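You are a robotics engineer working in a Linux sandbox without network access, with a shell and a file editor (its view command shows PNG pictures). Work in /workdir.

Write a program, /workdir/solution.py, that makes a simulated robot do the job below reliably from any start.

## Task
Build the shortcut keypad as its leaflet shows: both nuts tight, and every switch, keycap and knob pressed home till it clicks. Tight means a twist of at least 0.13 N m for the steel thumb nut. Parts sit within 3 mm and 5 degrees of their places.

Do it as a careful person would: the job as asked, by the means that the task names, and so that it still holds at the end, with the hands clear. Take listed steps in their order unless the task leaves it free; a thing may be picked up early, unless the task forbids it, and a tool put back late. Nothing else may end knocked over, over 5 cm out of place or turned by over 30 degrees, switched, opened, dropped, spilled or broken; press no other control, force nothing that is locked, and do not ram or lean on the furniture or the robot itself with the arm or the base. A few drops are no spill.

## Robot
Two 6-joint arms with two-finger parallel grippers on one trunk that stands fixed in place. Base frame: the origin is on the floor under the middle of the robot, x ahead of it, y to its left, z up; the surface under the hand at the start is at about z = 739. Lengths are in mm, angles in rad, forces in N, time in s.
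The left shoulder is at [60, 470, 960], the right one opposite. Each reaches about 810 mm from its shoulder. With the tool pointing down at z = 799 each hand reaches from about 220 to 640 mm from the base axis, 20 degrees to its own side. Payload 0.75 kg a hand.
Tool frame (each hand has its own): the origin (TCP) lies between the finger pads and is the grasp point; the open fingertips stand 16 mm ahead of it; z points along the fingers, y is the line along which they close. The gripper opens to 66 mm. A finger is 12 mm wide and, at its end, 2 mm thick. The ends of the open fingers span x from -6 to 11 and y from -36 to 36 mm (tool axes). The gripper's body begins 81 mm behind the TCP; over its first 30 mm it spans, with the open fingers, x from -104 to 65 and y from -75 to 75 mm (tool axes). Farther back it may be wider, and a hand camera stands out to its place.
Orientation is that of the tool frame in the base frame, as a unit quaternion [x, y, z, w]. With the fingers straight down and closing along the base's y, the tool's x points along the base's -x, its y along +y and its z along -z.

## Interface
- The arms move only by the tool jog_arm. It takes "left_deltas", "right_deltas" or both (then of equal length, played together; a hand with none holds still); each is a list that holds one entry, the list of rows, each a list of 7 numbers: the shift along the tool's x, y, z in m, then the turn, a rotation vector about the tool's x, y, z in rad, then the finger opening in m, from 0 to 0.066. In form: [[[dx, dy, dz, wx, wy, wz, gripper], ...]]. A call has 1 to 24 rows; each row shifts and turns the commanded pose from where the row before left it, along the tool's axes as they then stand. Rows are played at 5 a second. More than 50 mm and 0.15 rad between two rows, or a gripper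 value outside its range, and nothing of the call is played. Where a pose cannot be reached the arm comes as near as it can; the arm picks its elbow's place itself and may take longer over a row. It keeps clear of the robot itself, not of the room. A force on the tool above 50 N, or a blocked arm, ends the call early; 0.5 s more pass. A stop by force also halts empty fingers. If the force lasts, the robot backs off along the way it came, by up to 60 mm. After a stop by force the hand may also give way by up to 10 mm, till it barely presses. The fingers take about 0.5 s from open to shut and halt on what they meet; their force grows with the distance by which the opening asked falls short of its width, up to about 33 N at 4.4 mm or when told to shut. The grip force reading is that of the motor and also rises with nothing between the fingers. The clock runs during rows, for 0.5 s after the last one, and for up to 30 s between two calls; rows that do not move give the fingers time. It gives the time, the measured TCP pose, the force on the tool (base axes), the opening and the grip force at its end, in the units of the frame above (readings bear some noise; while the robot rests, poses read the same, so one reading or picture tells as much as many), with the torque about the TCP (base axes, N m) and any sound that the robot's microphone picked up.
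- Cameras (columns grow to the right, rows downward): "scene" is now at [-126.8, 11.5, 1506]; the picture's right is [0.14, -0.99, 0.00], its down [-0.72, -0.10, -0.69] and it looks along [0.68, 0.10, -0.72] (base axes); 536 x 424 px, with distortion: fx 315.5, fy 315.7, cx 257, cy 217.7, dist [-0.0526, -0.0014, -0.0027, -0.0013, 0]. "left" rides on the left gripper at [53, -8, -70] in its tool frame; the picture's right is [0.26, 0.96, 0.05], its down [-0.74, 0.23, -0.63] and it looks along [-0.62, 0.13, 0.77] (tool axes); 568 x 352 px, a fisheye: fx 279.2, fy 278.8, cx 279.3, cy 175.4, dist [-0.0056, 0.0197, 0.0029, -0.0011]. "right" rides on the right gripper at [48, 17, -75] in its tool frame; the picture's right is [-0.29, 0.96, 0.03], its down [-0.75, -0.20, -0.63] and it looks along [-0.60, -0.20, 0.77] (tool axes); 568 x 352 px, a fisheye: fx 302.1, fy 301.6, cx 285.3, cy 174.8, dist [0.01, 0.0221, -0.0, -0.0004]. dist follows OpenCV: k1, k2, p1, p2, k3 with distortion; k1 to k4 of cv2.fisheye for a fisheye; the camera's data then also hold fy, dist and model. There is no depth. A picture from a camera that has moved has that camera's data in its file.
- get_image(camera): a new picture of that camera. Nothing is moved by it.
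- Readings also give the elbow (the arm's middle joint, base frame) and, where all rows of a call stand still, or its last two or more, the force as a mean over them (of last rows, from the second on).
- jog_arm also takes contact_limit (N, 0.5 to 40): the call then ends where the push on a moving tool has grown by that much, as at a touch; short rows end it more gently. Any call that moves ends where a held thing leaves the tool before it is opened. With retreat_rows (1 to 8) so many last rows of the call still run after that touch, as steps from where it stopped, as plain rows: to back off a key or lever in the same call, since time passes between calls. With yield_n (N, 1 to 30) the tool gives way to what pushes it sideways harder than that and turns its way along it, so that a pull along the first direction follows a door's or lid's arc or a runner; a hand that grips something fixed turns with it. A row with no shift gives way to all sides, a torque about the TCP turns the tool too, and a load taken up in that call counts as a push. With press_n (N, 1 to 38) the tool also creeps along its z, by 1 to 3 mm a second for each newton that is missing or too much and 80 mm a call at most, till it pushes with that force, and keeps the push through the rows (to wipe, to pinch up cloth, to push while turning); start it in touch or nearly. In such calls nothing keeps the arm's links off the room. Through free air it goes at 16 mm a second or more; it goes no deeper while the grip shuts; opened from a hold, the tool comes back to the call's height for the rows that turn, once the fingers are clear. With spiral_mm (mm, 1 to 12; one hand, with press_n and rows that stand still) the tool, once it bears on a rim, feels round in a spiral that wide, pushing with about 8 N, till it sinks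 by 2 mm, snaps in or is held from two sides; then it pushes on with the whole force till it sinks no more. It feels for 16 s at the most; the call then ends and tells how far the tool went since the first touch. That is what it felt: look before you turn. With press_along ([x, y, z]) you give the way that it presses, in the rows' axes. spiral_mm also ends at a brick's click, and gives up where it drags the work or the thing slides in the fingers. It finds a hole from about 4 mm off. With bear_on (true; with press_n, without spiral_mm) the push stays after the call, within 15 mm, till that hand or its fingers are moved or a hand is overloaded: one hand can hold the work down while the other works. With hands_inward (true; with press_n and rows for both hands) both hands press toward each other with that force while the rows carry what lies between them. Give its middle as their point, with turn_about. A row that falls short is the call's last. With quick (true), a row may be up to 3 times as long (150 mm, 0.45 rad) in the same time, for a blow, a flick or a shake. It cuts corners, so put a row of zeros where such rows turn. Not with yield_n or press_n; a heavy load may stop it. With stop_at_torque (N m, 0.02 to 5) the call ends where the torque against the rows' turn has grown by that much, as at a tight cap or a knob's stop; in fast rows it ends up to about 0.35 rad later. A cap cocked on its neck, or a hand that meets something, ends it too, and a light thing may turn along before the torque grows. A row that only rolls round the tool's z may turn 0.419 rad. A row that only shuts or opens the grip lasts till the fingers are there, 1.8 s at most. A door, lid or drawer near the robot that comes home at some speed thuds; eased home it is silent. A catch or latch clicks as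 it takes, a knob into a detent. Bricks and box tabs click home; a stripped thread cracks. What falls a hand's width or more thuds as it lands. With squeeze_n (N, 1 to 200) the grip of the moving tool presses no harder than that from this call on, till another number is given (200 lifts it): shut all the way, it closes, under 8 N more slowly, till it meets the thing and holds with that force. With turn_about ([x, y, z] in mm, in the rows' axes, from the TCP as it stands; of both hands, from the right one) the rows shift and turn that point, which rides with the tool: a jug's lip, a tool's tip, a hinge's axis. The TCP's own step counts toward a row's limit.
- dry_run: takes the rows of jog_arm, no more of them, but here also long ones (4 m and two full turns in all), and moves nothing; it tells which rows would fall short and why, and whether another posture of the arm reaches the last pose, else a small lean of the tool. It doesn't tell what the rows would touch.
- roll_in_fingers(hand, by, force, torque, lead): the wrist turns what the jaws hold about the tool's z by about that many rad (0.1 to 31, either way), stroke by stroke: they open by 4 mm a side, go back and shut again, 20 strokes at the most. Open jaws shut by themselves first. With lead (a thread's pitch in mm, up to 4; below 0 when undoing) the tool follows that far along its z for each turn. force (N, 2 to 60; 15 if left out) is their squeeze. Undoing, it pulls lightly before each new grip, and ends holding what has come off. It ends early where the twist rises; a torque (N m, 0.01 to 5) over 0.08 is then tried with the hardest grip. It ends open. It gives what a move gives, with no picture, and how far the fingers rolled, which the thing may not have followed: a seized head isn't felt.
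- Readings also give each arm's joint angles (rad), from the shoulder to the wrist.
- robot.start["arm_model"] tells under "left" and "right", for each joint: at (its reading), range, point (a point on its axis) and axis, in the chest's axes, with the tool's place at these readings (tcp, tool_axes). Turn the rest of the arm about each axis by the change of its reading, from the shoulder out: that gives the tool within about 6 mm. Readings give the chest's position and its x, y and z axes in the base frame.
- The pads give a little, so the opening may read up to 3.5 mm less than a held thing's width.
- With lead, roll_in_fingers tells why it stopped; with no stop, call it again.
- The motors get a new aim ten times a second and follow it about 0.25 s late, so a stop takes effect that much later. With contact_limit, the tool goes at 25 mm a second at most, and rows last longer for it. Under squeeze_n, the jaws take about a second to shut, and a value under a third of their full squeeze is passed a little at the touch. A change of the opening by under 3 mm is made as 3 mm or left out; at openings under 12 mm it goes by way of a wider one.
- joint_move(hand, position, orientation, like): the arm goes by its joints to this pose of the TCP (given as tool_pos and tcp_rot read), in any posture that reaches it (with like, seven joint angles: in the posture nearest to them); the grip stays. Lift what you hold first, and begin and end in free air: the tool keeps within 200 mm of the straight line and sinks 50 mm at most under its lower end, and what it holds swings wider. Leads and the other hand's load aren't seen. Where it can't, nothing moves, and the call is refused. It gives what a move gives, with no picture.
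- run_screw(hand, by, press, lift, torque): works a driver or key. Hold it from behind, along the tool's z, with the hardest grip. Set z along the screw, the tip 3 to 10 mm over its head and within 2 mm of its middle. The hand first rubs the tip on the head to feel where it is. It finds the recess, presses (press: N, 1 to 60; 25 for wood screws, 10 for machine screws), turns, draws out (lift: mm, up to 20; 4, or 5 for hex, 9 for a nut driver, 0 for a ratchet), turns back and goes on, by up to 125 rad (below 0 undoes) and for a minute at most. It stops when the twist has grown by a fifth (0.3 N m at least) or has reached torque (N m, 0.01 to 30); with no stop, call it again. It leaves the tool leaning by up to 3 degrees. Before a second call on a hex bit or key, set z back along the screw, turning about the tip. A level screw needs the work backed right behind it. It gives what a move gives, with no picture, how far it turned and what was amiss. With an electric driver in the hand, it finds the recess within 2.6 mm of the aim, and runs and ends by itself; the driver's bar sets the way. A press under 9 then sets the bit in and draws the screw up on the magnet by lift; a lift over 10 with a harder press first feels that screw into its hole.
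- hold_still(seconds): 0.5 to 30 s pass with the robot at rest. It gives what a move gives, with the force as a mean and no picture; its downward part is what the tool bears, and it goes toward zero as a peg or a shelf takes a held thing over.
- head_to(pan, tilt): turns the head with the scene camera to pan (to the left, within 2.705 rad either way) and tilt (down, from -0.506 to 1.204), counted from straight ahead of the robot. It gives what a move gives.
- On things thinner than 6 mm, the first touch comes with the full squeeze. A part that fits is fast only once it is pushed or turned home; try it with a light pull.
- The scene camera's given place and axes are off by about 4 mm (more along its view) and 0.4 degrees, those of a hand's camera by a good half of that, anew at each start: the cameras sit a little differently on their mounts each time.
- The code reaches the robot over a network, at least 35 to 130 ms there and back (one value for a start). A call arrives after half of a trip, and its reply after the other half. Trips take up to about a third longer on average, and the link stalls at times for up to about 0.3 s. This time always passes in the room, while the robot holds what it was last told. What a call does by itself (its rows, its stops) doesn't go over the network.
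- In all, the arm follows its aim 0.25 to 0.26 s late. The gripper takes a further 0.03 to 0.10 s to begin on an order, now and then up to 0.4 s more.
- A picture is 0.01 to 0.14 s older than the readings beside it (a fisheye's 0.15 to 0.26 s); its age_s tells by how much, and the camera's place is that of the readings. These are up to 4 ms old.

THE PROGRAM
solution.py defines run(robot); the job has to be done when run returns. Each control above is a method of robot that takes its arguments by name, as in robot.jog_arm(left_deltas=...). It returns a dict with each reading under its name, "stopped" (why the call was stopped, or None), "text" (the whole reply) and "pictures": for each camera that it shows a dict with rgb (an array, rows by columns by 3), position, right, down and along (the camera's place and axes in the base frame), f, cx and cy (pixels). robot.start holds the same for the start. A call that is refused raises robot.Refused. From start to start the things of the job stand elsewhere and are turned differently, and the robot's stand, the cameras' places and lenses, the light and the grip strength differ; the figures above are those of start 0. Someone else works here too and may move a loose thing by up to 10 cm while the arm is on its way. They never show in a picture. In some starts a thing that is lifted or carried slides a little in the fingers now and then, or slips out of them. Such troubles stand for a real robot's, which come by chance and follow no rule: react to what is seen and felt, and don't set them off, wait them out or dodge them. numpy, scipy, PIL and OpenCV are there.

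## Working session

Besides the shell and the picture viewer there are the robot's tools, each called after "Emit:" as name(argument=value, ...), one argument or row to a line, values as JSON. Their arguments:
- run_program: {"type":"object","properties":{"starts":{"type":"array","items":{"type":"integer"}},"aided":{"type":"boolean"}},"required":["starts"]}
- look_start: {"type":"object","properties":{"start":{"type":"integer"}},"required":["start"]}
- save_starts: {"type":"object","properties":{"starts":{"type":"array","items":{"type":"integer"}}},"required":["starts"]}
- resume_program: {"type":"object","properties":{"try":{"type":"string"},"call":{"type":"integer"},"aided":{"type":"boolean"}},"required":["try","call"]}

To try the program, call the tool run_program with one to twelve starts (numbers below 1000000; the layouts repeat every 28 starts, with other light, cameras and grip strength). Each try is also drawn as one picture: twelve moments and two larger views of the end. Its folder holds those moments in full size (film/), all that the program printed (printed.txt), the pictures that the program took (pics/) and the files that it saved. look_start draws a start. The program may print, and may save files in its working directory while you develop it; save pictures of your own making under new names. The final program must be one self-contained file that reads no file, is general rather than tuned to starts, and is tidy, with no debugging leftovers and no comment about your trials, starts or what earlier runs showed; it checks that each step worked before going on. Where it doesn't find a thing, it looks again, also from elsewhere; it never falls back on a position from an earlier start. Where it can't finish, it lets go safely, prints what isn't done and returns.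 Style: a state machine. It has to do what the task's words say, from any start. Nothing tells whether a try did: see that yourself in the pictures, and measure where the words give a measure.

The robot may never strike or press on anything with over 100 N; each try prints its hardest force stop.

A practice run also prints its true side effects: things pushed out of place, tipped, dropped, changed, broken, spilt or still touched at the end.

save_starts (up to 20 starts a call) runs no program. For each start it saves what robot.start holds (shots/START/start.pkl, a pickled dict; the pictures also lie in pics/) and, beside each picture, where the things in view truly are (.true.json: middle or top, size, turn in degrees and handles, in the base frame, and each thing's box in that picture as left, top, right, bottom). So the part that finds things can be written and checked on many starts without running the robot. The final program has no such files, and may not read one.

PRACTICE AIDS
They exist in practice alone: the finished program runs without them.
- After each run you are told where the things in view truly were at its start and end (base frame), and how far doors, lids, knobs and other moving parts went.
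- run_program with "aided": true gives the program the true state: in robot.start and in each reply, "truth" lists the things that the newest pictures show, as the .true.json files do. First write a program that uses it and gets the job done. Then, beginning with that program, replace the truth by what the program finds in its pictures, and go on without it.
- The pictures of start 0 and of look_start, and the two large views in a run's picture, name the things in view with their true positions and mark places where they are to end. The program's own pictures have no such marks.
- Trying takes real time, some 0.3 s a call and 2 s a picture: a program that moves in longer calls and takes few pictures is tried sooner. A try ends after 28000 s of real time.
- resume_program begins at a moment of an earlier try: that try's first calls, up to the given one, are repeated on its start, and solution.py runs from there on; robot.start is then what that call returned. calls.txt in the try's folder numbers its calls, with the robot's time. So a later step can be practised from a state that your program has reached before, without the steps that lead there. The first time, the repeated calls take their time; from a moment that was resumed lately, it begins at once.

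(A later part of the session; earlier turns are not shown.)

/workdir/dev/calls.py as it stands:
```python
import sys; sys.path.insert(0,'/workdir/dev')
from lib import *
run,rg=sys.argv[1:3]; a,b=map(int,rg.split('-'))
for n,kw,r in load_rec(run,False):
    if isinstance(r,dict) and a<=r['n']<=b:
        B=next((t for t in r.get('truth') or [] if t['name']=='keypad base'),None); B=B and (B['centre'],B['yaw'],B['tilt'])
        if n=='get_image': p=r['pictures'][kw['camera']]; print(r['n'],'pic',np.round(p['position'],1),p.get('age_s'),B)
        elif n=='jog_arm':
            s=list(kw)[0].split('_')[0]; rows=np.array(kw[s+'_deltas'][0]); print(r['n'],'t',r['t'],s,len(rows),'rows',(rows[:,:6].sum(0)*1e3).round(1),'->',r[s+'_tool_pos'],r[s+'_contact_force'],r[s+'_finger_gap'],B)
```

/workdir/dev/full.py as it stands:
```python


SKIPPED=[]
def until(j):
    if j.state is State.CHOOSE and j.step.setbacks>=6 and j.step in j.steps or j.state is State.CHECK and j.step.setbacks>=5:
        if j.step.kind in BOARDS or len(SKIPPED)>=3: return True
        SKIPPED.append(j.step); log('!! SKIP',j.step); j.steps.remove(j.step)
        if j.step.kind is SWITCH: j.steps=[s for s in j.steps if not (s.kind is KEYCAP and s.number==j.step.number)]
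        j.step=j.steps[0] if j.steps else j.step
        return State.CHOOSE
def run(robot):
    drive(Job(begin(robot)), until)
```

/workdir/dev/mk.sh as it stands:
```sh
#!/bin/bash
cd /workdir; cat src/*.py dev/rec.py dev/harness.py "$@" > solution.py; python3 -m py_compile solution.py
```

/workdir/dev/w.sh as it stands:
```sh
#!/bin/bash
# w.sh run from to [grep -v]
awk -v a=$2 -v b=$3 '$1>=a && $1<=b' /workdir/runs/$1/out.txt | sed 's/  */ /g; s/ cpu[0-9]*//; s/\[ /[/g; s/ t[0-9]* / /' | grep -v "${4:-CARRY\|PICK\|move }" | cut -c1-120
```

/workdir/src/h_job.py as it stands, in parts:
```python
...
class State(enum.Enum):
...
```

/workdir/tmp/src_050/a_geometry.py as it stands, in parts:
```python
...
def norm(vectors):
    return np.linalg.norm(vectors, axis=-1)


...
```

```bash
cd /workdir && cat dev/zm.py | head -30; python3 dev/calls.py 048_start48 1270-1280 | cut -c1-160; python3 dev/zm.py 048_start48 389,-322,8 40 6 1248 1250 1272 1274 1276 1278 1297 1299 1323 1325 1483 1485
```

```text
# zm.py run name mm cols calls... : zoom on the true place of a thing
exec(open('/workdir/dev/rp.py').read())
run,name,mm,cols=sys.argv[1],sys.argv[2],float(sys.argv[3]),int(sys.argv[4]); C=calls_of(run); ims=[]
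want=[n for a in sys.argv[5:] for n in range(int(a.split('-')[0]),int(a.split('-')[-1])+1) if n in C and C[n][0]=='get_image']
S=sorted((int(f.split('state_')[1].split('_')[0]) for f in glob.glob(f'/workdir/runs/{run}/dbg/state_*')))
for n in want:
    j=replay(run,max(s for s in S if s<=max(n,S[1])))
    if ',' in name: p=np.array(list(map(float,name.split(','))))
    else: p=np.array(min(((abs(k-n+0.5),t['centre']) for k in C for t in C[k][2].get('truth') or [] if name in t['name']))[1])
    v=view_at(j,n); q=apply(inverse(v.camera),p); z=unit(q); up=v.camera[:3,:3].T@UP; x=unit(np.cross(z,up)); 
    im,_=v.flatten(pose(np.stack([x,np.cross(z,x),z],1),q),(110,110),mm/220); im=np.ascontiguousarray((255*(im/255)**0.7).clip(0,255).astype(np.uint8))
    cv2.putText(im,str(n),(2,12),0,0.45,(255,255,0)); ims.append(im)
save('m.png',grid(ims,cols))
1270 t 1940.4 right 6 rows [ 26.9   2.2 -22.5   0.2   5.9  -4. ] -> [395.6, -314.0, 799.7] [10.5, 4.4, -6.0] 21.8 ([417.0, 17.0, 758.0], -90.0, 0)
1271 t 1943.1 right 10 rows [  22.     3.6  -22.8 -217.4 -643.   591.1] -> [394.7, -311.1, 835.0] [9.3, 4.0, -3.8] 65.8 ([417.0, 17.0, 758.0], -90.0, 0)
1272 pic [ 355.8 -296.1  910.7] 0.199 ([417.0, 17.0, 758.0], -90.0, 0)
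1273 t 1946.0 right 11 rows [   10.6    10.8     1.3    96.4     2.5 -1005.2] -> [379.5, -306.4, 835.4] [7.9, 4.8, -2.5] 65.8 ([417.0, 17.0, 758.0], -90.0, 0)
1274 pic [ 347.2 -332.2  911.3] 0.191 ([417.0, 17.0, 758.0], -90.0, 0)
1275 t 1949.6 right 11 rows [ -11.   -11.2   12.6 -108.    19.4 1003.4] -> [394.6, -310.4, 832.3] [-7.6, -2.8, 0.3] 65.8 ([417.0, 17.0, 758.0], -90.0, 0)
1276 pic [ 355.6 -295.4  907.8] 0.196 ([417.0, 17.0, 758.0], -90.0, 0)
1277 t 1952.5 right 11 rows [   11.3    10.6    -8.1    85.4   -21.2 -1006.4] -> [381.1, -304.9, 830.4] [7.8, 3.9, -3.5] 65.8 ([417.0, 17.0, 758.0], -90.0, 0)
1278 pic [ 349.2 -330.9  906.8] 0.212 ([417.0, 17.0, 758.0], -90.0, 0)
1279 t 1956.6 right 12 rows [ -17.9  -17.7   26.3 -153.6  606.7  299.5] -> [396.3, -313.9, 807.9] [-6.2, -3.5, 3.3] 29.6 ([417.0, 17.0, 758.0], -90.0, 0)
1280 pic [ 397.5 -299.2  893.1] 0.201 ([417.0, 17.0, 758.0], -90.0, 0)
```

View /workdir/tmp/m.png

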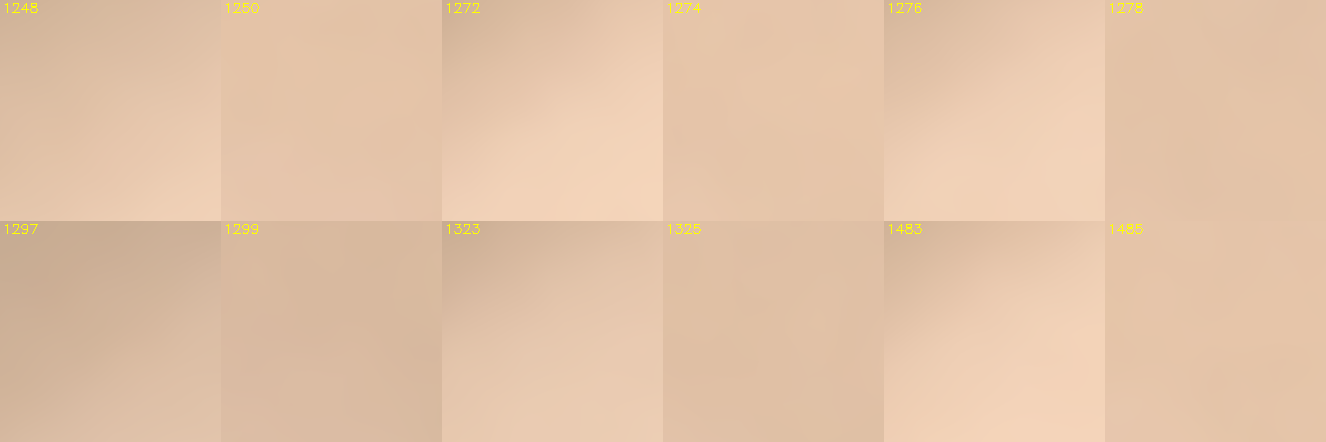

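```bash
cd /workdir && python3 dev/zm.py 048_start48 389,-322,748 45 6 1224 1250 1272 1274 1276 1278 1297 1299 1323 1325 1483 1485
```

```text
(no output)
```

View /workdir/tmp/m.png

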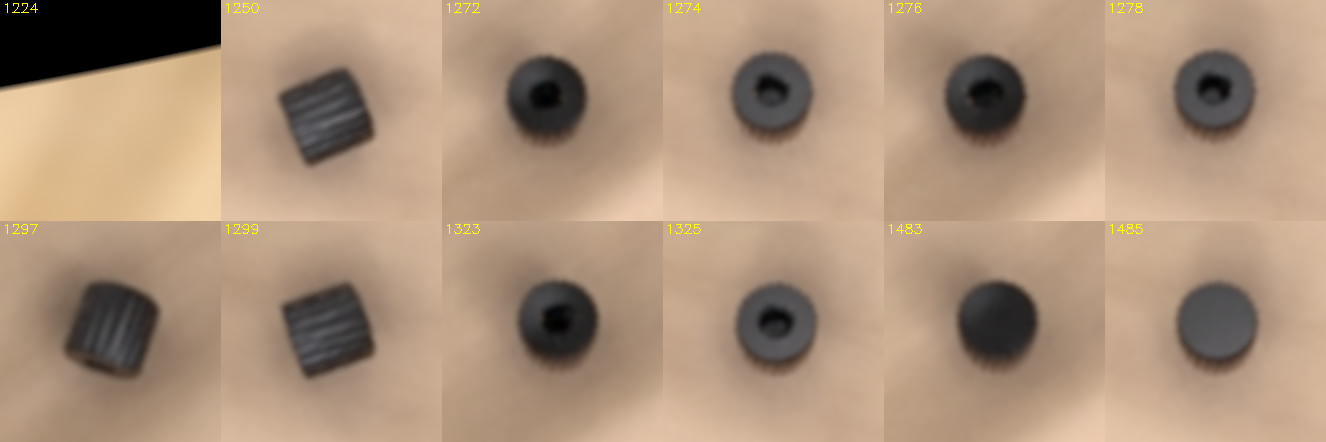

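```bash
cd /workdir && rm -f STOP && dev/mk.sh dev/full.py && cp -r src tmp/src_051 && df -h . | tail -1
```

```text
/dev/vda        252G   11G   71G  14% /
```

Emit:
run_program(
  starts=[50,51,52,53,54,55,56,57],
  aided=true,
)

```text
start 50: the program ran to its end; ended at 2511 s after 1517 calls; force stops 0; side effects: none; picture: runs/051_start50/film.png
truly, at the start (base frame, mm): keypad base middle [479.0, 108.0, 743.0], turned -82.0 degrees; keypad circuit board middle [291.0, 258.0, 749.0], turned 97.0 degrees; switch plate middle [324.0, -34.0, 741.0], turned -85.0 degrees; steel thumb nut middle [247.0, 342.0, 733.0], turned -160.0 degrees; steel thumb nut middle [382.0, -40.0, 733.0], turned -137.0 degrees; green key switch middle [518.0, 359.0, 737.0], turned -33.0 degrees; orange key switch middle [394.0, 165.0, 737.0], turned -32.0 degrees; yellow key switch middle [294.0, 112.0, 737.0], turned -106.0 degrees; red key switch middle [257.0, 70.0, 737.0], turned 16.0 degrees; blue key switch middle [625.0, 392.0, 737.0], turned -8.0 degrees; pink key switch middle [524.0, 246.0, 737.0], turned -23.0 degrees; white key switch middle [540.0, 103.0, 737.0], turned 109.0 degrees; green keycap middle [397.0, 52.0, 733.0], turned -152.0 degrees; orange keycap middle [264.0, 1.0, 733.0], turned -67.0 degrees; yellow keycap middle [456.0, -68.0, 733.0], turned -176.0 degrees; red keycap middle [551.0, -118.0, 733.0], turned 55.0 degrees
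truly, at the end (base frame, mm): keypad base middle [414.0, 19.0, 743.0], turned -85.0 degrees; keypad circuit board middle [414.0, 19.0, 757.0], turned -85.0 degrees; switch plate middle [414.0, 20.0, 751.0], turned -85.0 degrees; steel thumb nut middle [434.0, -77.0, 758.0], turned 45.0 degrees; orange key switch middle [394.0, 65.0, 755.0], turned -85.0 degrees; blue key switch middle [400.0, -5.0, 755.0], turned -175.0 degrees; pink key switch middle [402.0, -29.0, 755.0], turned -85.0 degrees; white key switch middle [404.0, -52.0, 755.0], turned 95.0 degrees; green keycap middle [392.0, 89.0, 765.0], turned -175.0 degrees; orange keycap middle [394.0, 65.0, 765.0], turned 6.0 degrees; yellow keycap middle [396.0, 42.0, 765.0], turned -175.0 degrees; red keycap middle [398.0, 18.0, 765.0], turned 95.0 degrees; blue keycap middle [400.0, -5.0, 765.0], turned -175.0 degrees; pink keycap middle [402.0, -29.0, 765.0], turned -85.0 degrees; white keycap middle [404.0, -52.0, 765.0], turned -174.0 degrees; black knob middle [433.0, -15.0, 764.0], turned -25.0 degrees

start 51: the program ran to its end; ended at 2406 s after 1445 calls; force stops 0; side effects: none; picture: runs/051_start51/film.png
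truly, at the start (base frame, mm): keypad base middle [439.0, 34.0, 740.0], turned -96.0 degrees; keypad circuit board middle [286.0, 196.0, 745.0], turned -91.0 degrees; switch plate middle [274.0, -90.0, 738.0], turned 86.0 degrees; steel thumb nut middle [465.0, -176.0, 730.0], turned 103.0 degrees; steel thumb nut middle [337.0, 6.0, 730.0], turned -118.0 degrees; pink key switch middle [520.0, 59.0, 734.0], turned 24.0 degrees; orange key switch middle [344.0, 145.0, 734.0], turned -85.0 degrees; yellow key switch middle [565.0, 349.0, 734.0], turned -6.0 degrees; green key switch middle [507.0, -1.0, 734.0], turned 175.0 degrees; red key switch middle [518.0, 255.0, 734.0], turned -116.0 degrees; blue key switch middle [467.0, 182.0, 734.0], turned -90.0 degrees; white key switch middle [530.0, 328.0, 734.0], turned -31.0 degrees; pink keycap middle [394.0, -108.0, 730.0], turned 105.0 degrees; orange keycap middle [597.0, -216.0, 730.0], turned -142.0 degrees; yellow keycap middle [352.0, -275.0, 730.0], turned 172.0 degrees; green keycap middle [552.0, -283.0, 730.0], turned -28.0 degrees
truly, at the end (base frame, mm): keypad base middle [418.0, 60.0, 740.0], turned -97.0 degrees; keypad circuit board middle [418.0, 60.0, 753.0], turned -97.0 degrees; switch plate middle [418.0, 60.0, 747.0], turned -97.0 degrees; steel thumb nut middle [417.0, -37.0, 754.0], turned -74.0 degrees; steel thumb nut middle [441.0, 154.0, 754.0], turned 10.0 degrees; pink key switch middle [411.0, 131.0, 751.0], turned 173.0 degrees; orange key switch middle [408.0, 108.0, 751.0], turned -7.0 degrees; yellow key switch middle [406.0, 85.0, 751.0], turned 83.0 degrees; green key switch middle [403.0, 62.0, 751.0], turned 173.0 degrees; red key switch middle [400.0, 39.0, 751.0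], turned 173.0 degrees; blue key switch middle [397.0, 16.0, 751.0], turned -7.0 degrees; white key switch middle [394.0, -7.0, 751.0], turned -7.0 degrees; pink keycap middle [411.0, 131.0, 761.0], turned 173.0 degrees; orange keycap middle [408.0, 108.0, 761.0], turned -97.0 degrees; yellow keycap middle [352.0, -275.0, 730.0], turned 172.0 degrees; green keycap middle [403.0, 62.0, 761.0], turned 81.0 degrees

start 52: the program ran to its end; ended at 2376 s after 1462 calls; force stops 0; side effects: none; picture: runs/051_start52/film.png
truly, at the start (base frame, mm): keypad base middle [392.0, -114.0, 744.0], turned -98.0 degrees; keypad circuit board middle [265.0, -226.0, 740.0], turned 91.0 degrees; switch plate middle [294.0, 129.0, 751.0], turned 89.0 degrees; steel thumb nut middle [321.0, -381.0, 735.0], turned -88.0 degrees; steel thumb nut middle [294.0, -50.0, 735.0], turned 174.0 degrees; blue key switch middle [500.0, 122.0, 739.0], turned 148.0 degrees; orange key switch middle [505.0, 10.0, 739.0], turned -17.0 degrees; yellow key switch middle [411.0, 210.0, 739.0], turned 91.0 degrees; pink key switch middle [495.0, -40.0, 739.0], turned 171.0 degrees; red key switch middle [574.0, 221.0, 739.0], turned 90.0 degrees; green key switch middle [201.0, -19.0, 739.0], turned -61.0 degrees; white key switch middle [460.0, 206.0, 739.0], turned 137.0 degrees; blue keycap middle [315.0, -84.0, 734.0], turned -33.0 degrees; orange keycap middle [424.0, -326.0, 734.0], turned 84.0 degrees; yellow keycap middle [449.0, -259.0, 734.0], turned 109.0 degrees; pink keycap middle [484.0, -333.0, 734.0], turned -133.0 degrees
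truly, at the end (base frame, mm): keypad base middle [377.0, -57.0, 744.0], turned -97.0 degrees; keypad circuit board middle [377.0, -57.0, 758.0], turned -97.0 degrees; switch plate middle [377.0, -57.0, 752.0], turned -97.0 degrees; steel thumb nut middle [378.0, -155.0, 759.0], turned 19.0 degrees; blue key switch middle [370.0, 15.0, 756.0], turned 83.0 degrees; orange key switch middle [367.0, -8.0, 756.0], turned -7.0 degrees; yellow key switch middle [364.0, -32.0, 756.0], turned 84.0 degrees; pink key switch middle [362.0, -55.0, 756.0], turned -97.0 degrees; red key switch middle [359.0, -78.0, 756.0], turned -6.0 degrees; green key switch middle [356.0, -101.0, 756.0], turned -7.0 degrees; white key switch middle [354.0, -125.0, 756.0], turned 173.0 degrees; blue keycap middle [370.0, 15.0, 766.0], turned -8.0 degrees; orange keycap middle [367.0, -8.0, 766.0], turned 176.0 degrees; yellow keycap middle [364.0, -32.0, 766.0], turned 173.0 degrees; pink keycap middle [362.0, -55.0, 766.0], turned -97.0 degrees; green keycap middle [356.0, -101.0, 766.0], turned 83.0 degrees

start 53: the program ran to its end; ended at 3473 s after 2078 calls; force stops 0; side effects: none; picture: runs/051_start53/film.png
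truly, at the start (base frame, mm): keypad base middle [554.0, 31.0, 748.0], turned -88.0 degrees; keypad circuit board middle [396.0, 149.0, 754.0], turned -96.0 degrees; switch plate middle [371.0, -95.0, 746.0], turned 88.0 degrees; steel thumb nut middle [534.0, -273.0, 739.0], turned 103.0 degrees; steel thumb nut middle [502.0, -123.0, 739.0], turned -129.0 degrees; pink key switch middle [636.0, 310.0, 743.0], turned -105.0 degrees; orange key switch middle [329.0, 308.0, 743.0], turned 89.0 degrees; yellow key switch middle [461.0, 133.0, 743.0], turned -67.0 degrees; green key switch middle [307.0, 201.0, 743.0], turned -8.0 degrees; red key switch middle [602.0, 328.0, 743.0], turned 154.0 degrees; blue key switch middle [488.0, 329.0, 743.0], turned -174.0 degrees; white key switch middle [317.0, 247.0, 743.0], turned 43.0 degrees; pink keycap middle [370.0, 57.0, 739.0], turned 15.0 degrees; orange keycap middle [473.0, -8.0, 739.0], turned 11.0 degrees; yellow keycap middle [599.0, -193.0, 739.0], turned 143.0 degrees; green keycap middle [453.0, -160.0, 739.0], turned 24.0 degrees
truly, at the end (base frame, mm): keypad base middle [454.0, 4.0, 748.0], turned -90.0 degrees; keypad circuit board middle [454.0, 5.0, 762.0], turned -90.0 degrees; switch plate middle [454.0, 4.0, 756.0], turned -90.0 degrees; steel thumb nut middle [465.0, -88.0, 763.0], turned -130.0 degrees; steel thumb nut middle [466.0, 97.0, 763.0], turned -73.0 degrees; pink key switch middle [440.0, 71.0, 759.0], turned 180.0 degrees; orange key switch middle [440.0, 49.0, 759.0], turned 180.0 degrees; green key switch middle [439.0, 4.0, 759.0], turned -91.0 degrees; red key switch middle [439.0, -18.0, 759.0], turned 90.0 degrees; blue key switch middle [439.0, -40.0, 759.0], turned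 -1.0 degrees; pink keycap middle [440.0, 71.0, 769.0], turned 0.0 degrees; orange keycap middle [440.0, 49.0, 769.0], turned -89.0 degrees; yellow keycap middle [599.0, -193.0, 739.0], turned 143.0 degrees; green keycap middle [439.0, 4.0, 769.0], turned 90.0 degrees; red keycap middle [439.0, -18.0, 769.0], turned 180.0 degrees; blue keycap middle [439.0, -40.0, 769.0], turned 179.0 degrees

start 54: the program ran to its end; ended at 1995 s after 1273 calls; force stops 0; side effects: none; picture: runs/051_start54/film.png
truly, at the start (base frame, mm): keypad base middle [459.0, 48.0, 760.0], turned 110.0 degrees; keypad circuit board middle [367.0, -110.0, 755.0], turned -78.0 degrees; switch plate middle [301.0, 243.0, 765.0], turned 98.0 degrees; steel thumb nut middle [388.0, -246.0, 750.0], turned -80.0 degrees; steel thumb nut middle [524.0, -162.0, 750.0], turned 96.0 degrees; green key switch middle [503.0, 208.0, 754.0], turned -150.0 degrees; orange key switch middle [323.0, 78.0, 754.0], turned 177.0 degrees; yellow key switch middle [416.0, 326.0, 754.0], turned -101.0 degrees; red key switch middle [397.0, 235.0, 754.0], turned 103.0 degrees; blue key switch middle [562.0, 336.0, 754.0], turned -151.0 degrees; pink key switch middle [365.0, 277.0, 754.0], turned 24.0 degrees; white key switch middle [492.0, 327.0, 759.0], turned 158.0 degrees; green keycap middle [386.0, 41.0, 750.0], turned -5.0 degrees; orange keycap middle [453.0, -236.0, 750.0], turned 133.0 degrees; yellow keycap middle [602.0, -281.0, 750.0], turned 16.0 degrees; red keycap middle [485.0, -157.0, 750.0], turned -75.0 degrees
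truly, at the end (base frame, mm): keypad base middle [419.0, 47.0, 760.0], turned 91.0 degrees; keypad circuit board middle [419.0, 46.0, 774.0], turned 91.0 degrees; switch plate middle [419.0, 47.0, 767.0], turned 91.0 degrees; steel thumb nut middle [409.0, -52.0, 775.0], turned -158.0 degrees; steel thumb nut middle [405.0, 145.0, 775.0], turned 48.0 degrees; green key switch middle [436.0, -24.0, 771.0], turned 91.0 degrees; orange key switch middle [435.0, 0.0, 771.0], turned -180.0 degrees; pink key switch middle [433.0, 94.0, 771.0], turned 91.0 degrees; white key switch middle [433.0, 118.0, 771.0], turned -179.0 degrees; green keycap middle [436.0, -24.0, 781.0], turned 91.0 degrees; orange keycap middle [435.0, 0.0, 781.0], turned 1.0 degrees; yellow keycap middle [435.0, 24.0, 781.0], turned 1.0 degrees; red keycap middle [434.0, 47.0, 781.0], turned -89.0 degrees; blue keycap middle [434.0, 71.0, 781.0], turned 1.0 degrees; pink keycap middle [433.0, 94.0, 781.0], turned 91.0 degrees; white keycap middle [433.0, 118.0, 781.0], turned -89.0 degrees

start 55: the program ran to its end; ended at 2599 s after 1643 calls; force stops 0; side effects: none; picture: runs/051_start55/film.png
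truly, at the start (base frame, mm): keypad base middle [487.0, -23.0, 757.0], turned -90.0 degrees; keypad circuit board middle [311.0, 101.0, 764.0], turned -81.0 degrees; switch plate middle [335.0, -146.0, 755.0], turned 85.0 degrees; steel thumb nut middle [478.0, -320.0, 748.0], turned -65.0 degrees; steel thumb nut middle [543.0, -30.0, 748.0], turned -48.0 degrees; pink key switch middle [409.0, 121.0, 752.0], turned -2.0 degrees; orange key switch middle [531.0, 120.0, 752.0], turned 85.0 degrees; yellow key switch middle [465.0, 117.0, 752.0], turned -83.0 degrees; green key switch middle [337.0, 225.0, 752.0], turned 157.0 degrees; red key switch middle [657.0, 237.0, 752.0], turned 30.0 degrees; blue key switch middle [400.0, 7.0, 752.0], turned 110.0 degrees; white key switch middle [362.0, 125.0, 752.0], turned 14.0 degrees; pink keycap middle [392.0, 87.0, 748.0], turned -102.0 degrees; orange keycap middle [542.0, -239.0, 748.0], turned -29.0 degrees; yellow keycap middle [317.0, -343.0, 748.0], turned 143.0 degrees; green keycap middle [431.0, -170.0, 748.0], turned 58.0 degrees
truly, at the end (base frame, mm): keypad base middle [401.0, -27.0, 757.0], turned -91.0 degrees; keypad circuit board middle [401.0, -27.0, 771.0], turned -91.0 degrees; switch plate middle [401.0, -27.0, 765.0], turned -91.0 degrees; steel thumb nut middle [411.0, -120.0, 772.0], turned -25.0 degrees; steel thumb nut middle [414.0, 66.0, 772.0], turned 16.0 degrees; yellow key switch middle [386.0, -4.0, 768.0], turned -90.0 degrees; green key switch middle [386.0, -27.0, 768.0], turned -91.0 degrees; red key switch middle [386.0, -49.0, 768.0], turned -1.0 degrees; blue key switch middle [385.0, -71.0, 768.0], turned 179.0 degrees; white key switch middle [385.0, -94.0, 768.0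], turned 179.0 degrees; pink keycap middle [387.0, 40.0, 778.0], turned 179.0 degrees; orange keycap middle [387.0, 18.0, 778.0], turned -2.0 degrees; yellow keycap middle [386.0, -4.0, 778.0], turned -1.0 degrees; green keycap middle [386.0, -36.0, 776.0], turned 179.0 degrees; red keycap middle [386.0, -49.0, 778.0], turned 178.0 degrees; blue keycap middle [385.0, -71.0, 778.0], turned -91.0 degrees

start 56: the program ran to its end; ended at 2387 s after 1454 calls; force stops 0; side effects: none; picture: runs/051_start56/film.png
truly, at the start (base frame, mm): keypad base middle [575.0, 106.0, 753.0], turned -76.0 degrees; keypad circuit board middle [401.0, -58.0, 749.0], turned -91.0 degrees; switch plate middle [367.0, 244.0, 762.0], turned -75.0 degrees; steel thumb nut middle [446.0, 207.0, 744.0], turned 48.0 degrees; steel thumb nut middle [393.0, 99.0, 744.0], turned -71.0 degrees; pink key switch middle [510.0, 263.0, 748.0], turned -145.0 degrees; orange key switch middle [465.0, 1.0, 748.0], turned -21.0 degrees; yellow key switch middle [437.0, 255.0, 748.0], turned 15.0 degrees; red key switch middle [591.0, 410.0, 748.0], turned 41.0 degrees; green key switch middle [428.0, 313.0, 748.0], turned -95.0 degrees; blue key switch middle [308.0, 205.0, 748.0], turned -52.0 degrees; white key switch middle [424.0, 392.0, 748.0], turned 22.0 degrees; pink keycap middle [600.0, 325.0, 744.0], turned 82.0 degrees; orange keycap middle [612.0, -80.0, 744.0], turned 96.0 degrees; yellow keycap middle [476.0, -33.0, 744.0], turned 4.0 degrees; red keycap middle [565.0, -49.0, 744.0], turned -130.0 degrees
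truly, at the end (base frame, mm): keypad base middle [424.0, 3.0, 753.0], turned -91.0 degrees; keypad circuit board middle [424.0, 2.0, 767.0], turned -91.0 degrees; switch plate middle [424.0, 2.0, 761.0], turned -91.0 degrees; steel thumb nut middle [437.0, 98.0, 768.0], turned 173.0 degrees; steel thumb nut middle [434.0, -94.0, 768.0], turned 5.0 degrees; yellow key switch middle [409.0, 25.0, 765.0], turned -91.0 degrees; red key switch middle [408.0, 2.0, 765.0], turned -90.0 degrees; pink keycap middle [409.0, 72.0, 775.0], turned -1.0 degrees; orange keycap middle [409.0, 48.0, 775.0], turned 179.0 degrees; yellow keycap middle [409.0, 25.0, 775.0], turned 90.0 degrees; red keycap middle [408.0, 2.0, 775.0], turned -1.0 degrees; green keycap middle [408.0, -21.0, 775.0], turned 89.0 degrees; white keycap middle [707.0, -217.0, 744.0], turned 17.0 degrees; black knob middle [440.0, 36.0, 774.0], turned 47.0 degrees; green shorts middle [377.0, 601.0, 770.0], its own corners (two of the hem, then the upper outer ends) [[330.0, 627.0, 740.0], [374.0, 520.0, 740.0], [415.0, 564.0, 743.0], [431.0, 600.0, 740.0]], the middle of its top edge [489.0, 591.0, 759.0], 23% lying open; board rest middle [368.0, 240.0, 754.0], turned -85.0 degrees

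start 57: the program ran to its end; ended at 2123 s after 1327 calls; force stops 0; side effects: none; picture: runs/051_start57/film.png
truly, at the start (base frame, mm): keypad base middle [494.0, -1.0, 752.0], turned -85.0 degrees; keypad circuit board middle [346.0, 177.0, 757.0], turned -64.0 degrees; switch plate middle [314.0, -191.0, 749.0], turned 76.0 degrees; steel thumb nut middle [465.0, -174.0, 742.0], turned 56.0 degrees; steel thumb nut middle [572.0, 221.0, 742.0], turned -149.0 degrees; green key switch middle [416.0, 35.0, 746.0], turned 60.0 degrees; orange key switch middle [461.0, 257.0, 752.0], turned 134.0 degrees; yellow key switch middle [394.0, -56.0, 746.0], turned 91.0 degrees; red key switch middle [448.0, 192.0, 752.0], turned 60.0 degrees; pink key switch middle [591.0, 260.0, 746.0], turned 177.0 degrees; blue key switch middle [492.0, 200.0, 752.0], turned 117.0 degrees; white key switch middle [524.0, 286.0, 746.0], turned 114.0 degrees; green keycap middle [400.0, -214.0, 742.0], turned 123.0 degrees; orange keycap middle [565.0, 89.0, 742.0], turned 62.0 degrees; yellow keycap middle [434.0, -232.0, 742.0], turned 84.0 degrees; red keycap middle [569.0, -257.0, 742.0], turned -85.0 degrees
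truly, at the end (base frame, mm): keypad base middle [443.0, 12.0, 752.0], turned -89.0 degrees; keypad circuit board middle [443.0, 12.0, 766.0], turned -89.0 degrees; switch plate middle [443.0, 12.0, 760.0], turned -89.0 degrees; steel thumb nut middle [456.0, -87.0, 767.0], turned -144.0 degrees; steel thumb nut middle [453.0, 110.0, 767.0], turned -3.0 degrees; yellow key switch middle [427.0, 35.0, 764.0], turned -89.0 degrees; red key switch middle [427.0, 11.0, 764.0], turned -179.0 degrees; pink key switch middle [428.0, -12.0, 764.0], turned -178.0 degrees; blue key switch middle [428.0, -36.0, 764.0], turned 1.0 degrees; white key switch middle [428.0, -60.0, 764.0], turned 90.0 degrees; green keycap middle [426.0, 82.0, 774.0], turned 91.0 degrees; orange keycap middle [426.0, 58.0, 774.0], turned 1.0 degrees; yellow keycap middle [427.0, 35.0, 774.0], turned 91.0 degrees; red keycap middle [427.0, 11.0, 774.0], turned 1.0 degrees; pink keycap middle [428.0, -12.0, 774.0], turned -178.0 degrees; blue keycap middle [428.0, -36.0, 774.0], turned -178.0 degrees
```

```bash
cd /workdir; for s in 50 51 52 53 54 55 56 57; do echo == $s; grep '!!\|parts' runs/051_start$s/out.txt | cut -c1-170; done
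```

```text
== 50
94 t150  parts 17 of 62 missing ['switch 5'] worst 0.41 scale 0.984
186 t306  parts 18 of 72 missing [] worst 0.65 scale 0.984
424 t701  parts 18 of 75 missing [] worst 0.58 scale 0.983
631 t1038 !! thumb nut 2: the keypad is not where it was
1218 t1956  parts 7 of 89 missing [] worst 0.29 scale 0.983
== 51
95 t161  parts 18 of 45 missing [] worst 0.67 scale 0.960
210 t338  parts 18 of 61 missing [] worst 0.40 scale 0.960
552 t872 !! switch 3: the left arm was stopped: stopped in row 19 (left hand): the held thing left the tool; the commanded pose is now the measured one
616 t955  parts 14 of 57 missing [] worst 0.64 scale 0.960
626 t1002 !! switch 3: it is no longer there
723 t1171  parts 14 of 74 missing [] worst 0.49 scale 0.960
782 t1299 !! SKIP switch 3
1117 t1817  parts 6 of 75 missing [] worst 0.18 scale 0.960
1175 t1927  parts 6 of 80 missing [] worst 0.43 scale 0.960
1233 t2039  parts 6 of 72 missing [] worst 0.18 scale 0.960
== 52
94 t157  parts 17 of 50 missing ['switch 4'] worst 0.84 scale 0.974
270 t450  parts 18 of 39 missing [] worst 0.86 scale 0.974
450 t738 !! thumb nut 2: the keypad is not where it was
460 t754 !! thumb nut 2: it does not sit at its place
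537 t860  parts 17 of 58 missing [] worst 1.06 scale 0.974
891 t1459 !! switch 5: it did not click
916 t1496 !! switch 5: it did not click
== 53
92 t150  parts 16 of 63 missing ['switch 5', 'keycap 1'] worst 0.62 scale 0.925
183 t301  parts 17 of 75 missing ['keycap 1'] worst 0.95 scale 0.925
272 t455  parts 16 of 79 missing ['switch 5', 'keycap 1'] worst 0.51 scale 0.925
298 t527 !! keycap 2: the left arm was stopped: stopped in row 3 (left hand): the held thing left the tool; the commanded pose is now the measured one
371 t640  parts 17 of 86 missing ['keycap 1'] worst 0.80 scale 0.925
548 t938  parts 17 of 86 missing ['switch 2'] worst 1.05 scale 0.925
849 t1388  parts 16 of 95 missing [] worst 0.74 scale 0.925
959 t1573  parts 15 of 111 missing [] worst 0.94 scale 0.925
1010 t1681 !! switch 3: the left arm was stopped: stopped in row 13 (left hand): the held thing left the tool; the commanded pose is now the measured one
1076 t1778  parts 14 of 99 missing [] worst 1.12 scale 0.925
1161 t1920  parts 13 of 111 missing ['switch 3'] worst 0.36 scale 0.925
1161 t1920 !! SKIP switch 3
1171 t1966 !! switch 4: it is no longer there
1238 t2058  parts 12 of 107 missing [] worst 0.28 scale 0.924
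1464 t2425  parts 9 of 113 missing [] worst 0.96 scale 0.924
1561 t2622  parts 9 of 117 missing [] worst 1.00 scale 0.924
1655 t2794  parts 9 of 116 missing [] worst 0.84 scale 0.924
1686 t2878 !! switch 7: no hand gets at it
1693 t2890 !! SKIP switch 7
2020 t3385 !! knob 2: the hand does not get down to it
== 54
93 t147  parts 17 of 62 missing ['switch 4'] worst 0.70 scale 0.983
208 t326  parts 18 of 66 missing [] worst 0.91 scale 0.982
== 55
92 t146  parts 17 of 51 missing ['switch 5'] worst 0.81 scale 0.930
114 t191 !! circuit board: the keypad is not where it was
163 t262 !! circuit board: it does not sit at its place
288 t434  parts 18 of 65 missing [] worst 0.96 scale 0.930
1184 t1825 !! keycap 4: it did not click
1194 t1837 !! keycap 4: it does not sit at its place
1263 t1929  parts 6 of 68 missing [] worst 1.19 scale 0.929
1323 t2048  parts 6 of 76 missing [] worst 1.39 scale 0.928
1382 t2158  parts 6 of 85 missing [] worst 1.24 scale 0.928
1382 t2158 !! SKIP keycap 4
1396 t2214 !! keycap 5: the hand does not get down to it
1643 t2599 !! CRASH Traceback (most recent call last):
== 56
92 t150  parts 18 of 67 missing [] worst 0.54 scale 0.960
294 t519 !! circuit board: the keypad did not come along
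435 t726  parts 18 of 79 missing [] worst 0.67 scale 0.960
660 t1105 !! thumb nut 2: it does not sit at its place
833 t1363 !! thumb nut 2: the fingers have come off it
834 t1365 !! thumb nut 2: the left arm was stopped: stopped in row 1 (right hand): the held thing left the tool; the commanded pose is now the measured one
1313 t2146 !! keycap 7: no hand gets at it
1327 t2171 !! keycap 7: no hand gets at it
1341 t2196 !! keycap 7: no hand gets at it
1355 t2221 !! keycap 7: no hand gets at it
1369 t2246 !! keycap 7: no hand gets at it
1383 t2271 !! keycap 7: no hand gets at it
1390 t2284 !! SKIP keycap 7
== 57
93 t146  parts 18 of 60 missing [] worst 0.74 scale 0.984
206 t320  parts 18 of 61 missing [] worst 0.73 scale 0.984
295 t462  parts 18 of 83 missing [] worst 0.79 scale 0.984
901 t1455 !! switch 7: it does not sink into its seat
```

```bash
cd /workdir && tail -22 runs/051_start55/out.txt | cut -c1-200; dev/w.sh 051_start51 535 785 | cut -c1-190
```

```text
                 ~~~~~~~~~~~~~~~~~~~~~~~~~~~~~~~~~~~~~~^^
  File "solution.py", line 2246, in g
    try: r=f(self)
           ~^^^^^^
  File "solution.py", line 2139, in finish
    self.cell.park(arm)
    ~~~~~~~~~~~~~~^^^^^
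  File "solution.py", line 1344, in park
    self.go(arm, home, step=40) if self.room.bench else arm.move(home, step=40)
    ~~~~~~~^^^^^^^^^^^^^^^^^^^^
  File "solution.py", line 1339, in go
    arm.move(start, *route, target, **options)
    ~~~~~~~~^^^^^^^^^^^^^^^^^^^^^^^^^^^^^^^^^^
  File "solution.py", line 2208, in g
    if ROBOT: after(self,r,*a,**k)
              ~~~~~^^^^^^^^^^^^^^^
  File "solution.py", line 2219, in _move
    if norm(m[:3])>4 and JOB.state.name not in ('LOOK_ROUND','SURVEY','FIND') or norm(m[:3])>12: log('   move',self.side,t[-1][:3,3].round(),'miss',m[:3].round(1))
                         ^^^^^^^^^^^^^^
AttributeError: 'NoneType' object has no attribute 'name'

1643 t2599 END
536 inspect switch 0.73 tip0.0 [553.4 359.1 -1.6] col3 0.46
536 PLAN left direct lean 0.00 at [553. 355. 750.] hind 0.00
549 gap 12.6
551 at [113.6 303.2 25.3 -0.4 -0.8 -89.9] | yellow ke 565 349 z26 yaw-6 tilt0
552 >> stopped in row 19 (left hand): the held thing left the tool; the commanded pose is now the measured one
552 !! switch 3: the left arm was stopped: stopped in row 19 (left hand): the held thing left the tool; the commanded po
552 RECOVER switch 3
564 inspect switch 0.61 tip0.0 [416.4 90.8 18. ] col2 0.65
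564 FIND switch 3
564 SURVEY switch 3
616 parts 14 of 57 missing [] worst 0.64 scale 0.960
616 FIND switch 3
622 inspect switch 0.82 tip1.8 [342.1 166.9 0.1] col3 0.44
622 PLAN left via [380. 192.] lean -0.60 at [353. 172. 743.] hind 0.01
624 fit part s0.06 v1.00 m0.4 [-0.4 0.1 0.7 0. -0. -0.1]
624 fit part s0.06 v1.00 m0.3 [-0.3 0.1 0.8 0. -0. -0.1]
626 fit part s0.07 v1.00 m0.3 [1.6 0. -0.4 0. 0. -0.2]
626 fit part s0.10 v0.48 m5.7 [-16.4 17.1 -0.5 0. -0. -1. ]
626 !! switch 3: it is no longer there
626 RECOVER switch 3
632 FIND switch 3
638 inspect switch 0.05 tip0.0 [334.8 174.6 6.3] col3 1.85
644 inspect thumb nut 0.47 tip1.6 [441.6 7.6 20.6] col1 1.25
650 inspect thumb nut 0.39 tip0.0 [447. 76.7 17.9] col1 1.19
656 inspect thumb nut 0.14 tip1.6 [387.9 396.6 6.9] col1 1.65
662 inspect thumb nut 0.12 tip1.6 [294.5 393.5 6.8] col1 1.72
669 inspect keycap 0.08 tip0.0 [279. 146.5 3.7] col3 1.73
669 SURVEY switch 3
723 parts 14 of 74 missing [] worst 0.49 scale 0.960
723 FIND switch 3
730 inspect switch 0.80 tip1.8 [306.8 220.6 0.1] col3 0.49
730 PLAN left via [337. 180.] lean -0.50 at [316. 226. 744.] hind 0.02
738 gap 13.7
740 at [-48.3 -29.9 -929.8 -91.5 49.7 33.2] | yellow ke 316 213 z24 yaw118 tilt101
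740 SET_DOWN switch 3
742 at [1.2 -11.7 -917.9 -55.9 0.2 76.2] | yellow ke 348 178 z11 yaw119 tilt35
754 inspect switch 0.75 tip0.6 [341.5 185.5 -0.3] col3 0.53
754 FIND switch 3
760 inspect switch 0.77 tip0.6 [341.5 185.4 -0.1] col3 0.47
760 PLAN left direct lean -0.63 at [352. 192. 744.] hind 0.03
768 gap 13.3
770 at [-88.2 108.7 26.8 -12.3 36.9 34.5] | yellow ke 350 180 z22 yaw120 tilt37
772 at [-0.6 -0.1 47.2 -0.3 -0.4 -0.1] | yellow ke 420 60 z46 yaw85 tilt2
774 at [-0.8 -0. 29.6 -0. -0.1 0. ] | yellow ke 420 60 z29 yaw85 tilt2
774 SEAT switch 3
776 at [2.9 1.9 21.2 0.4 -1.2 -0.2] | yellow ke 424 62 z21 yaw85 tilt3
778 at [-0.1 0.4 17.8 0.1 -0.6 -0. ] | yellow ke 421 61 z18 yaw85 tilt2
778 PRESS switch 3
779 >> heard: snap
779 press 8 [0.1 0. 16.4 -0. -0.6 0. ] [1.3, -1.9, 12.1]
780 press 1.0 [0. 0.2 16.6 -0. -0.6 0. ] [-4.7, 6.2, 7.6]
782 !! SKIP switch 3
782 FIND switch 4
```

```bash
cd /workdir && python3 - <<'E'
import re
s=open('dev/harness.py').read()
s=s.replace("if norm(m[:3])>4 and JOB.state.name","if JOB.state and norm(m[:3])>4 and JOB.state.name")
open('dev/harness.py','w').write(s)
s=open('dev/full.py').read()
s=s.replace("j.step.setbacks>=6 and j.step in j.steps or j.state is State.CHECK and j.step.setbacks>=5","j.step.setbacks>=j.PATIENCE and j.step in j.steps")
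open('dev/full.py','w').write(s)
E
dev/w.sh 051_start53 92 400 | grep -v "fit \|unsettled" | cut -c1-170 | head -70
```

```text
92 parts 16 of 63 missing ['switch 5', 'keycap 1'] worst 0.62 scale 0.925
92 MAKE_ROOM circuit board
92 keypad [560. 27.] -> [480. -3.]
92 FIND thumb nut 1
99 inspect thumb nut 0.81 tip0.0 [506. -127.8 -0.1] col1 0.12
99 PLAN right via [336. 34.] lean 0.10 at [506. -128. 756.] hind 0.00
107 gap 13.3
109 at [-129.2 -42.4 -769.1 -1.1 0.4 85.5] | steel thu 502 -123 z26 yaw-129 tilt0
109 SET_DOWN thumb nut 1
111 at [-355.9 -105.2 -779.7 0.1 0.3 89.1] | steel thu 330 37 z16 yaw-125 tilt1
124 inspect thumb nut 0.81 tip0.0 [336. 33.2 -1.2] col1 0.12
124 MAKE_ROOM circuit board
124 keypad [560. 27.] -> [480. -3.]
124 FIND switch 3
130 inspect switch 0.72 tip0.0 [467.1 129.9 0.1] col3 0.60
130 SURVEY switch 3
183 parts 17 of 75 missing ['keycap 1'] worst 0.95 scale 0.925
183 MAKE_ROOM circuit board
183 keypad [559. 27.] -> [479. -3.]
183 FIND switch 3
189 inspect switch 0.69 tip0.0 [467. 130.1 -0. ] col3 0.66
189 PLAN left via [561. 425.] lean 0.00 at [468. 127. 761.] hind 0.00
197 gap 13.3
199 at [-644.6 -500.6 -771.9 -0.7 1.5 21.2] | yellow ke 461 134 z24 yaw-67 tilt0
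199 SET_DOWN switch 3
201 at [-937. -399.9 -781.7 0.1 0.1 88.9] | yellow ke 555 427 z14 yaw0 tilt1
214 inspect switch 0.79 tip0.0 [560.9 423.6 0.9] col3 0.52
214 MAKE_ROOM circuit board
214 keypad [559. 27.] -> [479. -3.]
214 FIND keycap 2
221 inspect keycap 0.94 tip0.0 [478.1 -12.5 1. ] col2 0.13
221 SURVEY keycap 2
272 parts 16 of 79 missing ['switch 5', 'keycap 1'] worst 0.51 scale 0.925
272 MAKE_ROOM circuit board
272 keypad [559. 27.] -> [479. -3.]
272 FIND keycap 2
279 inspect keycap 0.96 tip0.0 [477.8 -12.4 0.5] col2 0.11
279 PLAN left via [605. 478.] lean 0.50 at [478. -11. 757.] hind 0.00
294 gap 15.5
296 at [-725.8 -208.7 -769.2 0. 1.7 -20.4] | orange ke 474 -8 z26 yaw12 tilt0
296 SET_DOWN keycap 2
298 >> stopped in row 3 (left hand): the held thing left the tool; the commanded pose is now the measured one
298 !! keycap 2: the left arm was stopped: stopped in row 3 (left hand): the held thing left the tool; the commanded pos
298 RECOVER keycap 2
310 inspect thumb nut 0.02 tip0.0 [613. 477. 3.9] col1 1.72
310 MAKE_ROOM circuit board
310 keypad [559. 27.] -> [479. -3.]
310 FIND keycap 7
317 inspect keycap 0.83 tip0.0 [499.3 77.3 0.3] col7 0.07
317 SURVEY keycap 7
371 parts 17 of 86 missing ['keycap 1'] worst 0.80 scale 0.925
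371 MAKE_ROOM circuit board
371 keypad [559. 27.] -> [479. -3.]
371 FIND keycap 7
378 inspect keycap 0.84 tip0.0 [499. 77.2 0.6] col7 0.04
378 PLAN right via [390. -298.] lean 0.70 at [496. 74. 757.] hind 0.01
390 gap 15.9
392 at [471.5 311.6 -772. -0.2 0. 23.7] | white key 494 81 z0 yaw-125 tilt0
392 SET_DOWN keycap 7
394 at [185.6 48.3 -781.2 0.3 0.1 88.9] None
```

```bash
cd /workdir && dev/w.sh 051_start53 780 1245 | grep  "inspect\|PLAN\|parts\|!!\|SURVEY\|at .*z2[0-9] .*" | cut -c1-150 | head -70; echo; dev/w.sh 051_start53 1380 1695 | grep  "inspect\|PLAN\|parts\|!!\|SURVEY" | cut -c1-150
```

```text
797 inspect switch 0.71 tip0.0 [642.9 306. 1.7] col1 0.61
797 SURVEY switch 1
849 parts 16 of 95 missing [] worst 0.74 scale 0.925
855 inspect switch 0.71 tip0.0 [642.6 306. 2.3] col1 0.60
855 PLAN left direct lean 0.50 at [641. 306. 764.] hind 2.27
866 at [-241.4 192.9 25.6 -0.5 1.1 74.6] | pink key 636 310 z23 yaw-105 tilt1
871 at [0.1 -0. 30.4 0.2 -0.1 -0.1] | pink key 442 70 z29 yaw-180 tilt1
873 at [-0.1 1.9 21.6 0.9 -0.1 0. ] | pink key 444 70 z21 yaw-180 tilt1
907 inspect switch 0.68 tip0.0 [334.4 304.9 -0.5] col1 0.78
907 SURVEY switch 2
959 parts 15 of 111 missing [] worst 0.94 scale 0.925
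965 inspect switch 0.72 tip0.0 [334.3 304.5 0.3] col1 0.69
965 PLAN left direct lean -0.10 at [339. 304. 761.] hind 0.00
975 at [262. 113.2 25.7 1.4 0.7 -91.2] | orange ke 328 309 z25 yaw89 tilt0
979 at [0.4 -0. 30.2 0.2 -0.1 -0.1] | orange ke 442 49 z28 yaw-180 tilt2
981 at [-0.7 -2.9 22.6 -0.5 0.1 -0. ] | orange ke 444 47 z21 yaw-180 tilt1
998 inspect switch 0.70 tip0.0 [560.8 422.8 1. ] col3 0.73
998 PLAN left direct lean -0.20 at [566. 423. 761.] hind 1.02
1010 !! switch 3: the left arm was stopped: stopped in row 13 (left hand): the held thing left the tool; the commanded p
1022 inspect thumb nut 0.83 tip0.0 [472. 92.4 24.1] col1 0.10
1022 SURVEY switch 3
1076 parts 14 of 99 missing [] worst 1.12 scale 0.925
1083 inspect switch 0.72 tip1.4 [413.4 188.8 -0.2] col3 0.53
1083 PLAN left via [369. 297.] lean -0.40 at [421. 183. 756.] hind 0.02
1109 inspect switch 0.44 tip0.0 [359.1 279.2 -1.1] col7 1.46
1109 SURVEY switch 3
1161 parts 13 of 111 missing ['switch 3'] worst 0.36 scale 0.925
1161 !! SKIP switch 3
1167 inspect switch 0.85 tip0.0 [312.1 198.4 -0.7] col4 0.28
1167 PLAN left direct lean -0.30 at [317. 198. 760.] hind 0.00
1171 !! switch 4: it is no longer there
1185 inspect thumb nut 0.20 tip1.6 [299.6 187.9 1.3] col1 1.91
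1185 SURVEY switch 4
1238 parts 12 of 107 missing [] worst 0.28 scale 0.924
1244 inspect switch 0.83 tip0.6 [366.7 146.6 -0.5] col4 0.11
1244 PLAN left direct lean -0.33 at [378. 144. 757.] hind 0.01

1380 inspect keycap -0.06 tip0.0 [764.4 284.4 -3.5] col1 2.12
1387 inspect thumb nut 0.15 tip1.6 [749.2 -435.2 -2.7] col1 1.45
1393 inspect thumb nut 0.24 tip1.6 [709. -394.8 0.2] col1 1.38
1400 inspect knob 0.19 tip0.0 [212.8 -393. 2.2] col1 1.60
1407 inspect thumb nut 0.31 tip1.6 [714.8 -410.4 8.6] col1 1.01
1413 inspect thumb nut 0.39 tip1.6 [797.3 -365.6 5.2] col1 0.83
1413 SURVEY switch 7
1464 parts 9 of 113 missing [] worst 0.96 scale 0.924
1471 inspect knob 0.02 tip0.0 [209.1 122.1 0.1] col1 1.86
1478 inspect thumb nut 0.36 tip0.0 [601.9 -409.8 1.4] col1 1.06
1486 inspect thumb nut 0.38 tip0.0 [183.1 -423.5 -3.8] col1 1.60
1493 inspect thumb nut 0.35 tip0.0 [218.4 -346.6 3.8] col1 1.75
1501 inspect knob -0.04 tip0.0 [204.3 -406.1 -0.9] col1 2.43
1508 inspect thumb nut 0.35 tip0.0 [259. -400.2 6. ] col1 1.90
1508 SURVEY switch 7
1561 parts 9 of 117 missing [] worst 1.00 scale 0.924
1569 inspect switch 0.21 tip1.4 [671.2 -482.4 12.4] col7 1.31
1575 inspect knob 0.16 tip0.0 [312.1 -367.8 -2.3] col1 1.95
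1582 inspect thumb nut 0.31 tip0.0 [209.6 -522.4 2.7] col1 1.95
1588 inspect switch 0.23 tip0.0 [677. -516.3 10.1] col7 1.28
1594 inspect thumb nut 0.33 tip0.0 [724.2 -428.8 -8. ] col1 1.11
1603 inspect keycap 0.09 tip0.0 [206.5 349.1 12.6] col7 1.53
1603 SURVEY switch 7
1655 parts 9 of 116 missing [] worst 0.84 scale 0.924
1661 inspect knob 0.11 tip0.0 [356.9 32.1 -2.3] col1 1.53
1668 inspect thumb nut 0.14 tip1.6 [743.4 -440.1 2.4] col1 1.48
1674 inspect switch 0.31 tip0.0 [671.9 -483.3 21. ] col7 1.17
1680 inspect keycap 0.19 tip0.0 [586. -367.9 2.8] col6 1.72
1686 inspect thumb nut 0.38 tip1.6 [804.5 -377.9 -0.7] col1 0.85
1686 !! switch 7: no hand gets at it
1693 !! SKIP switch 7
```

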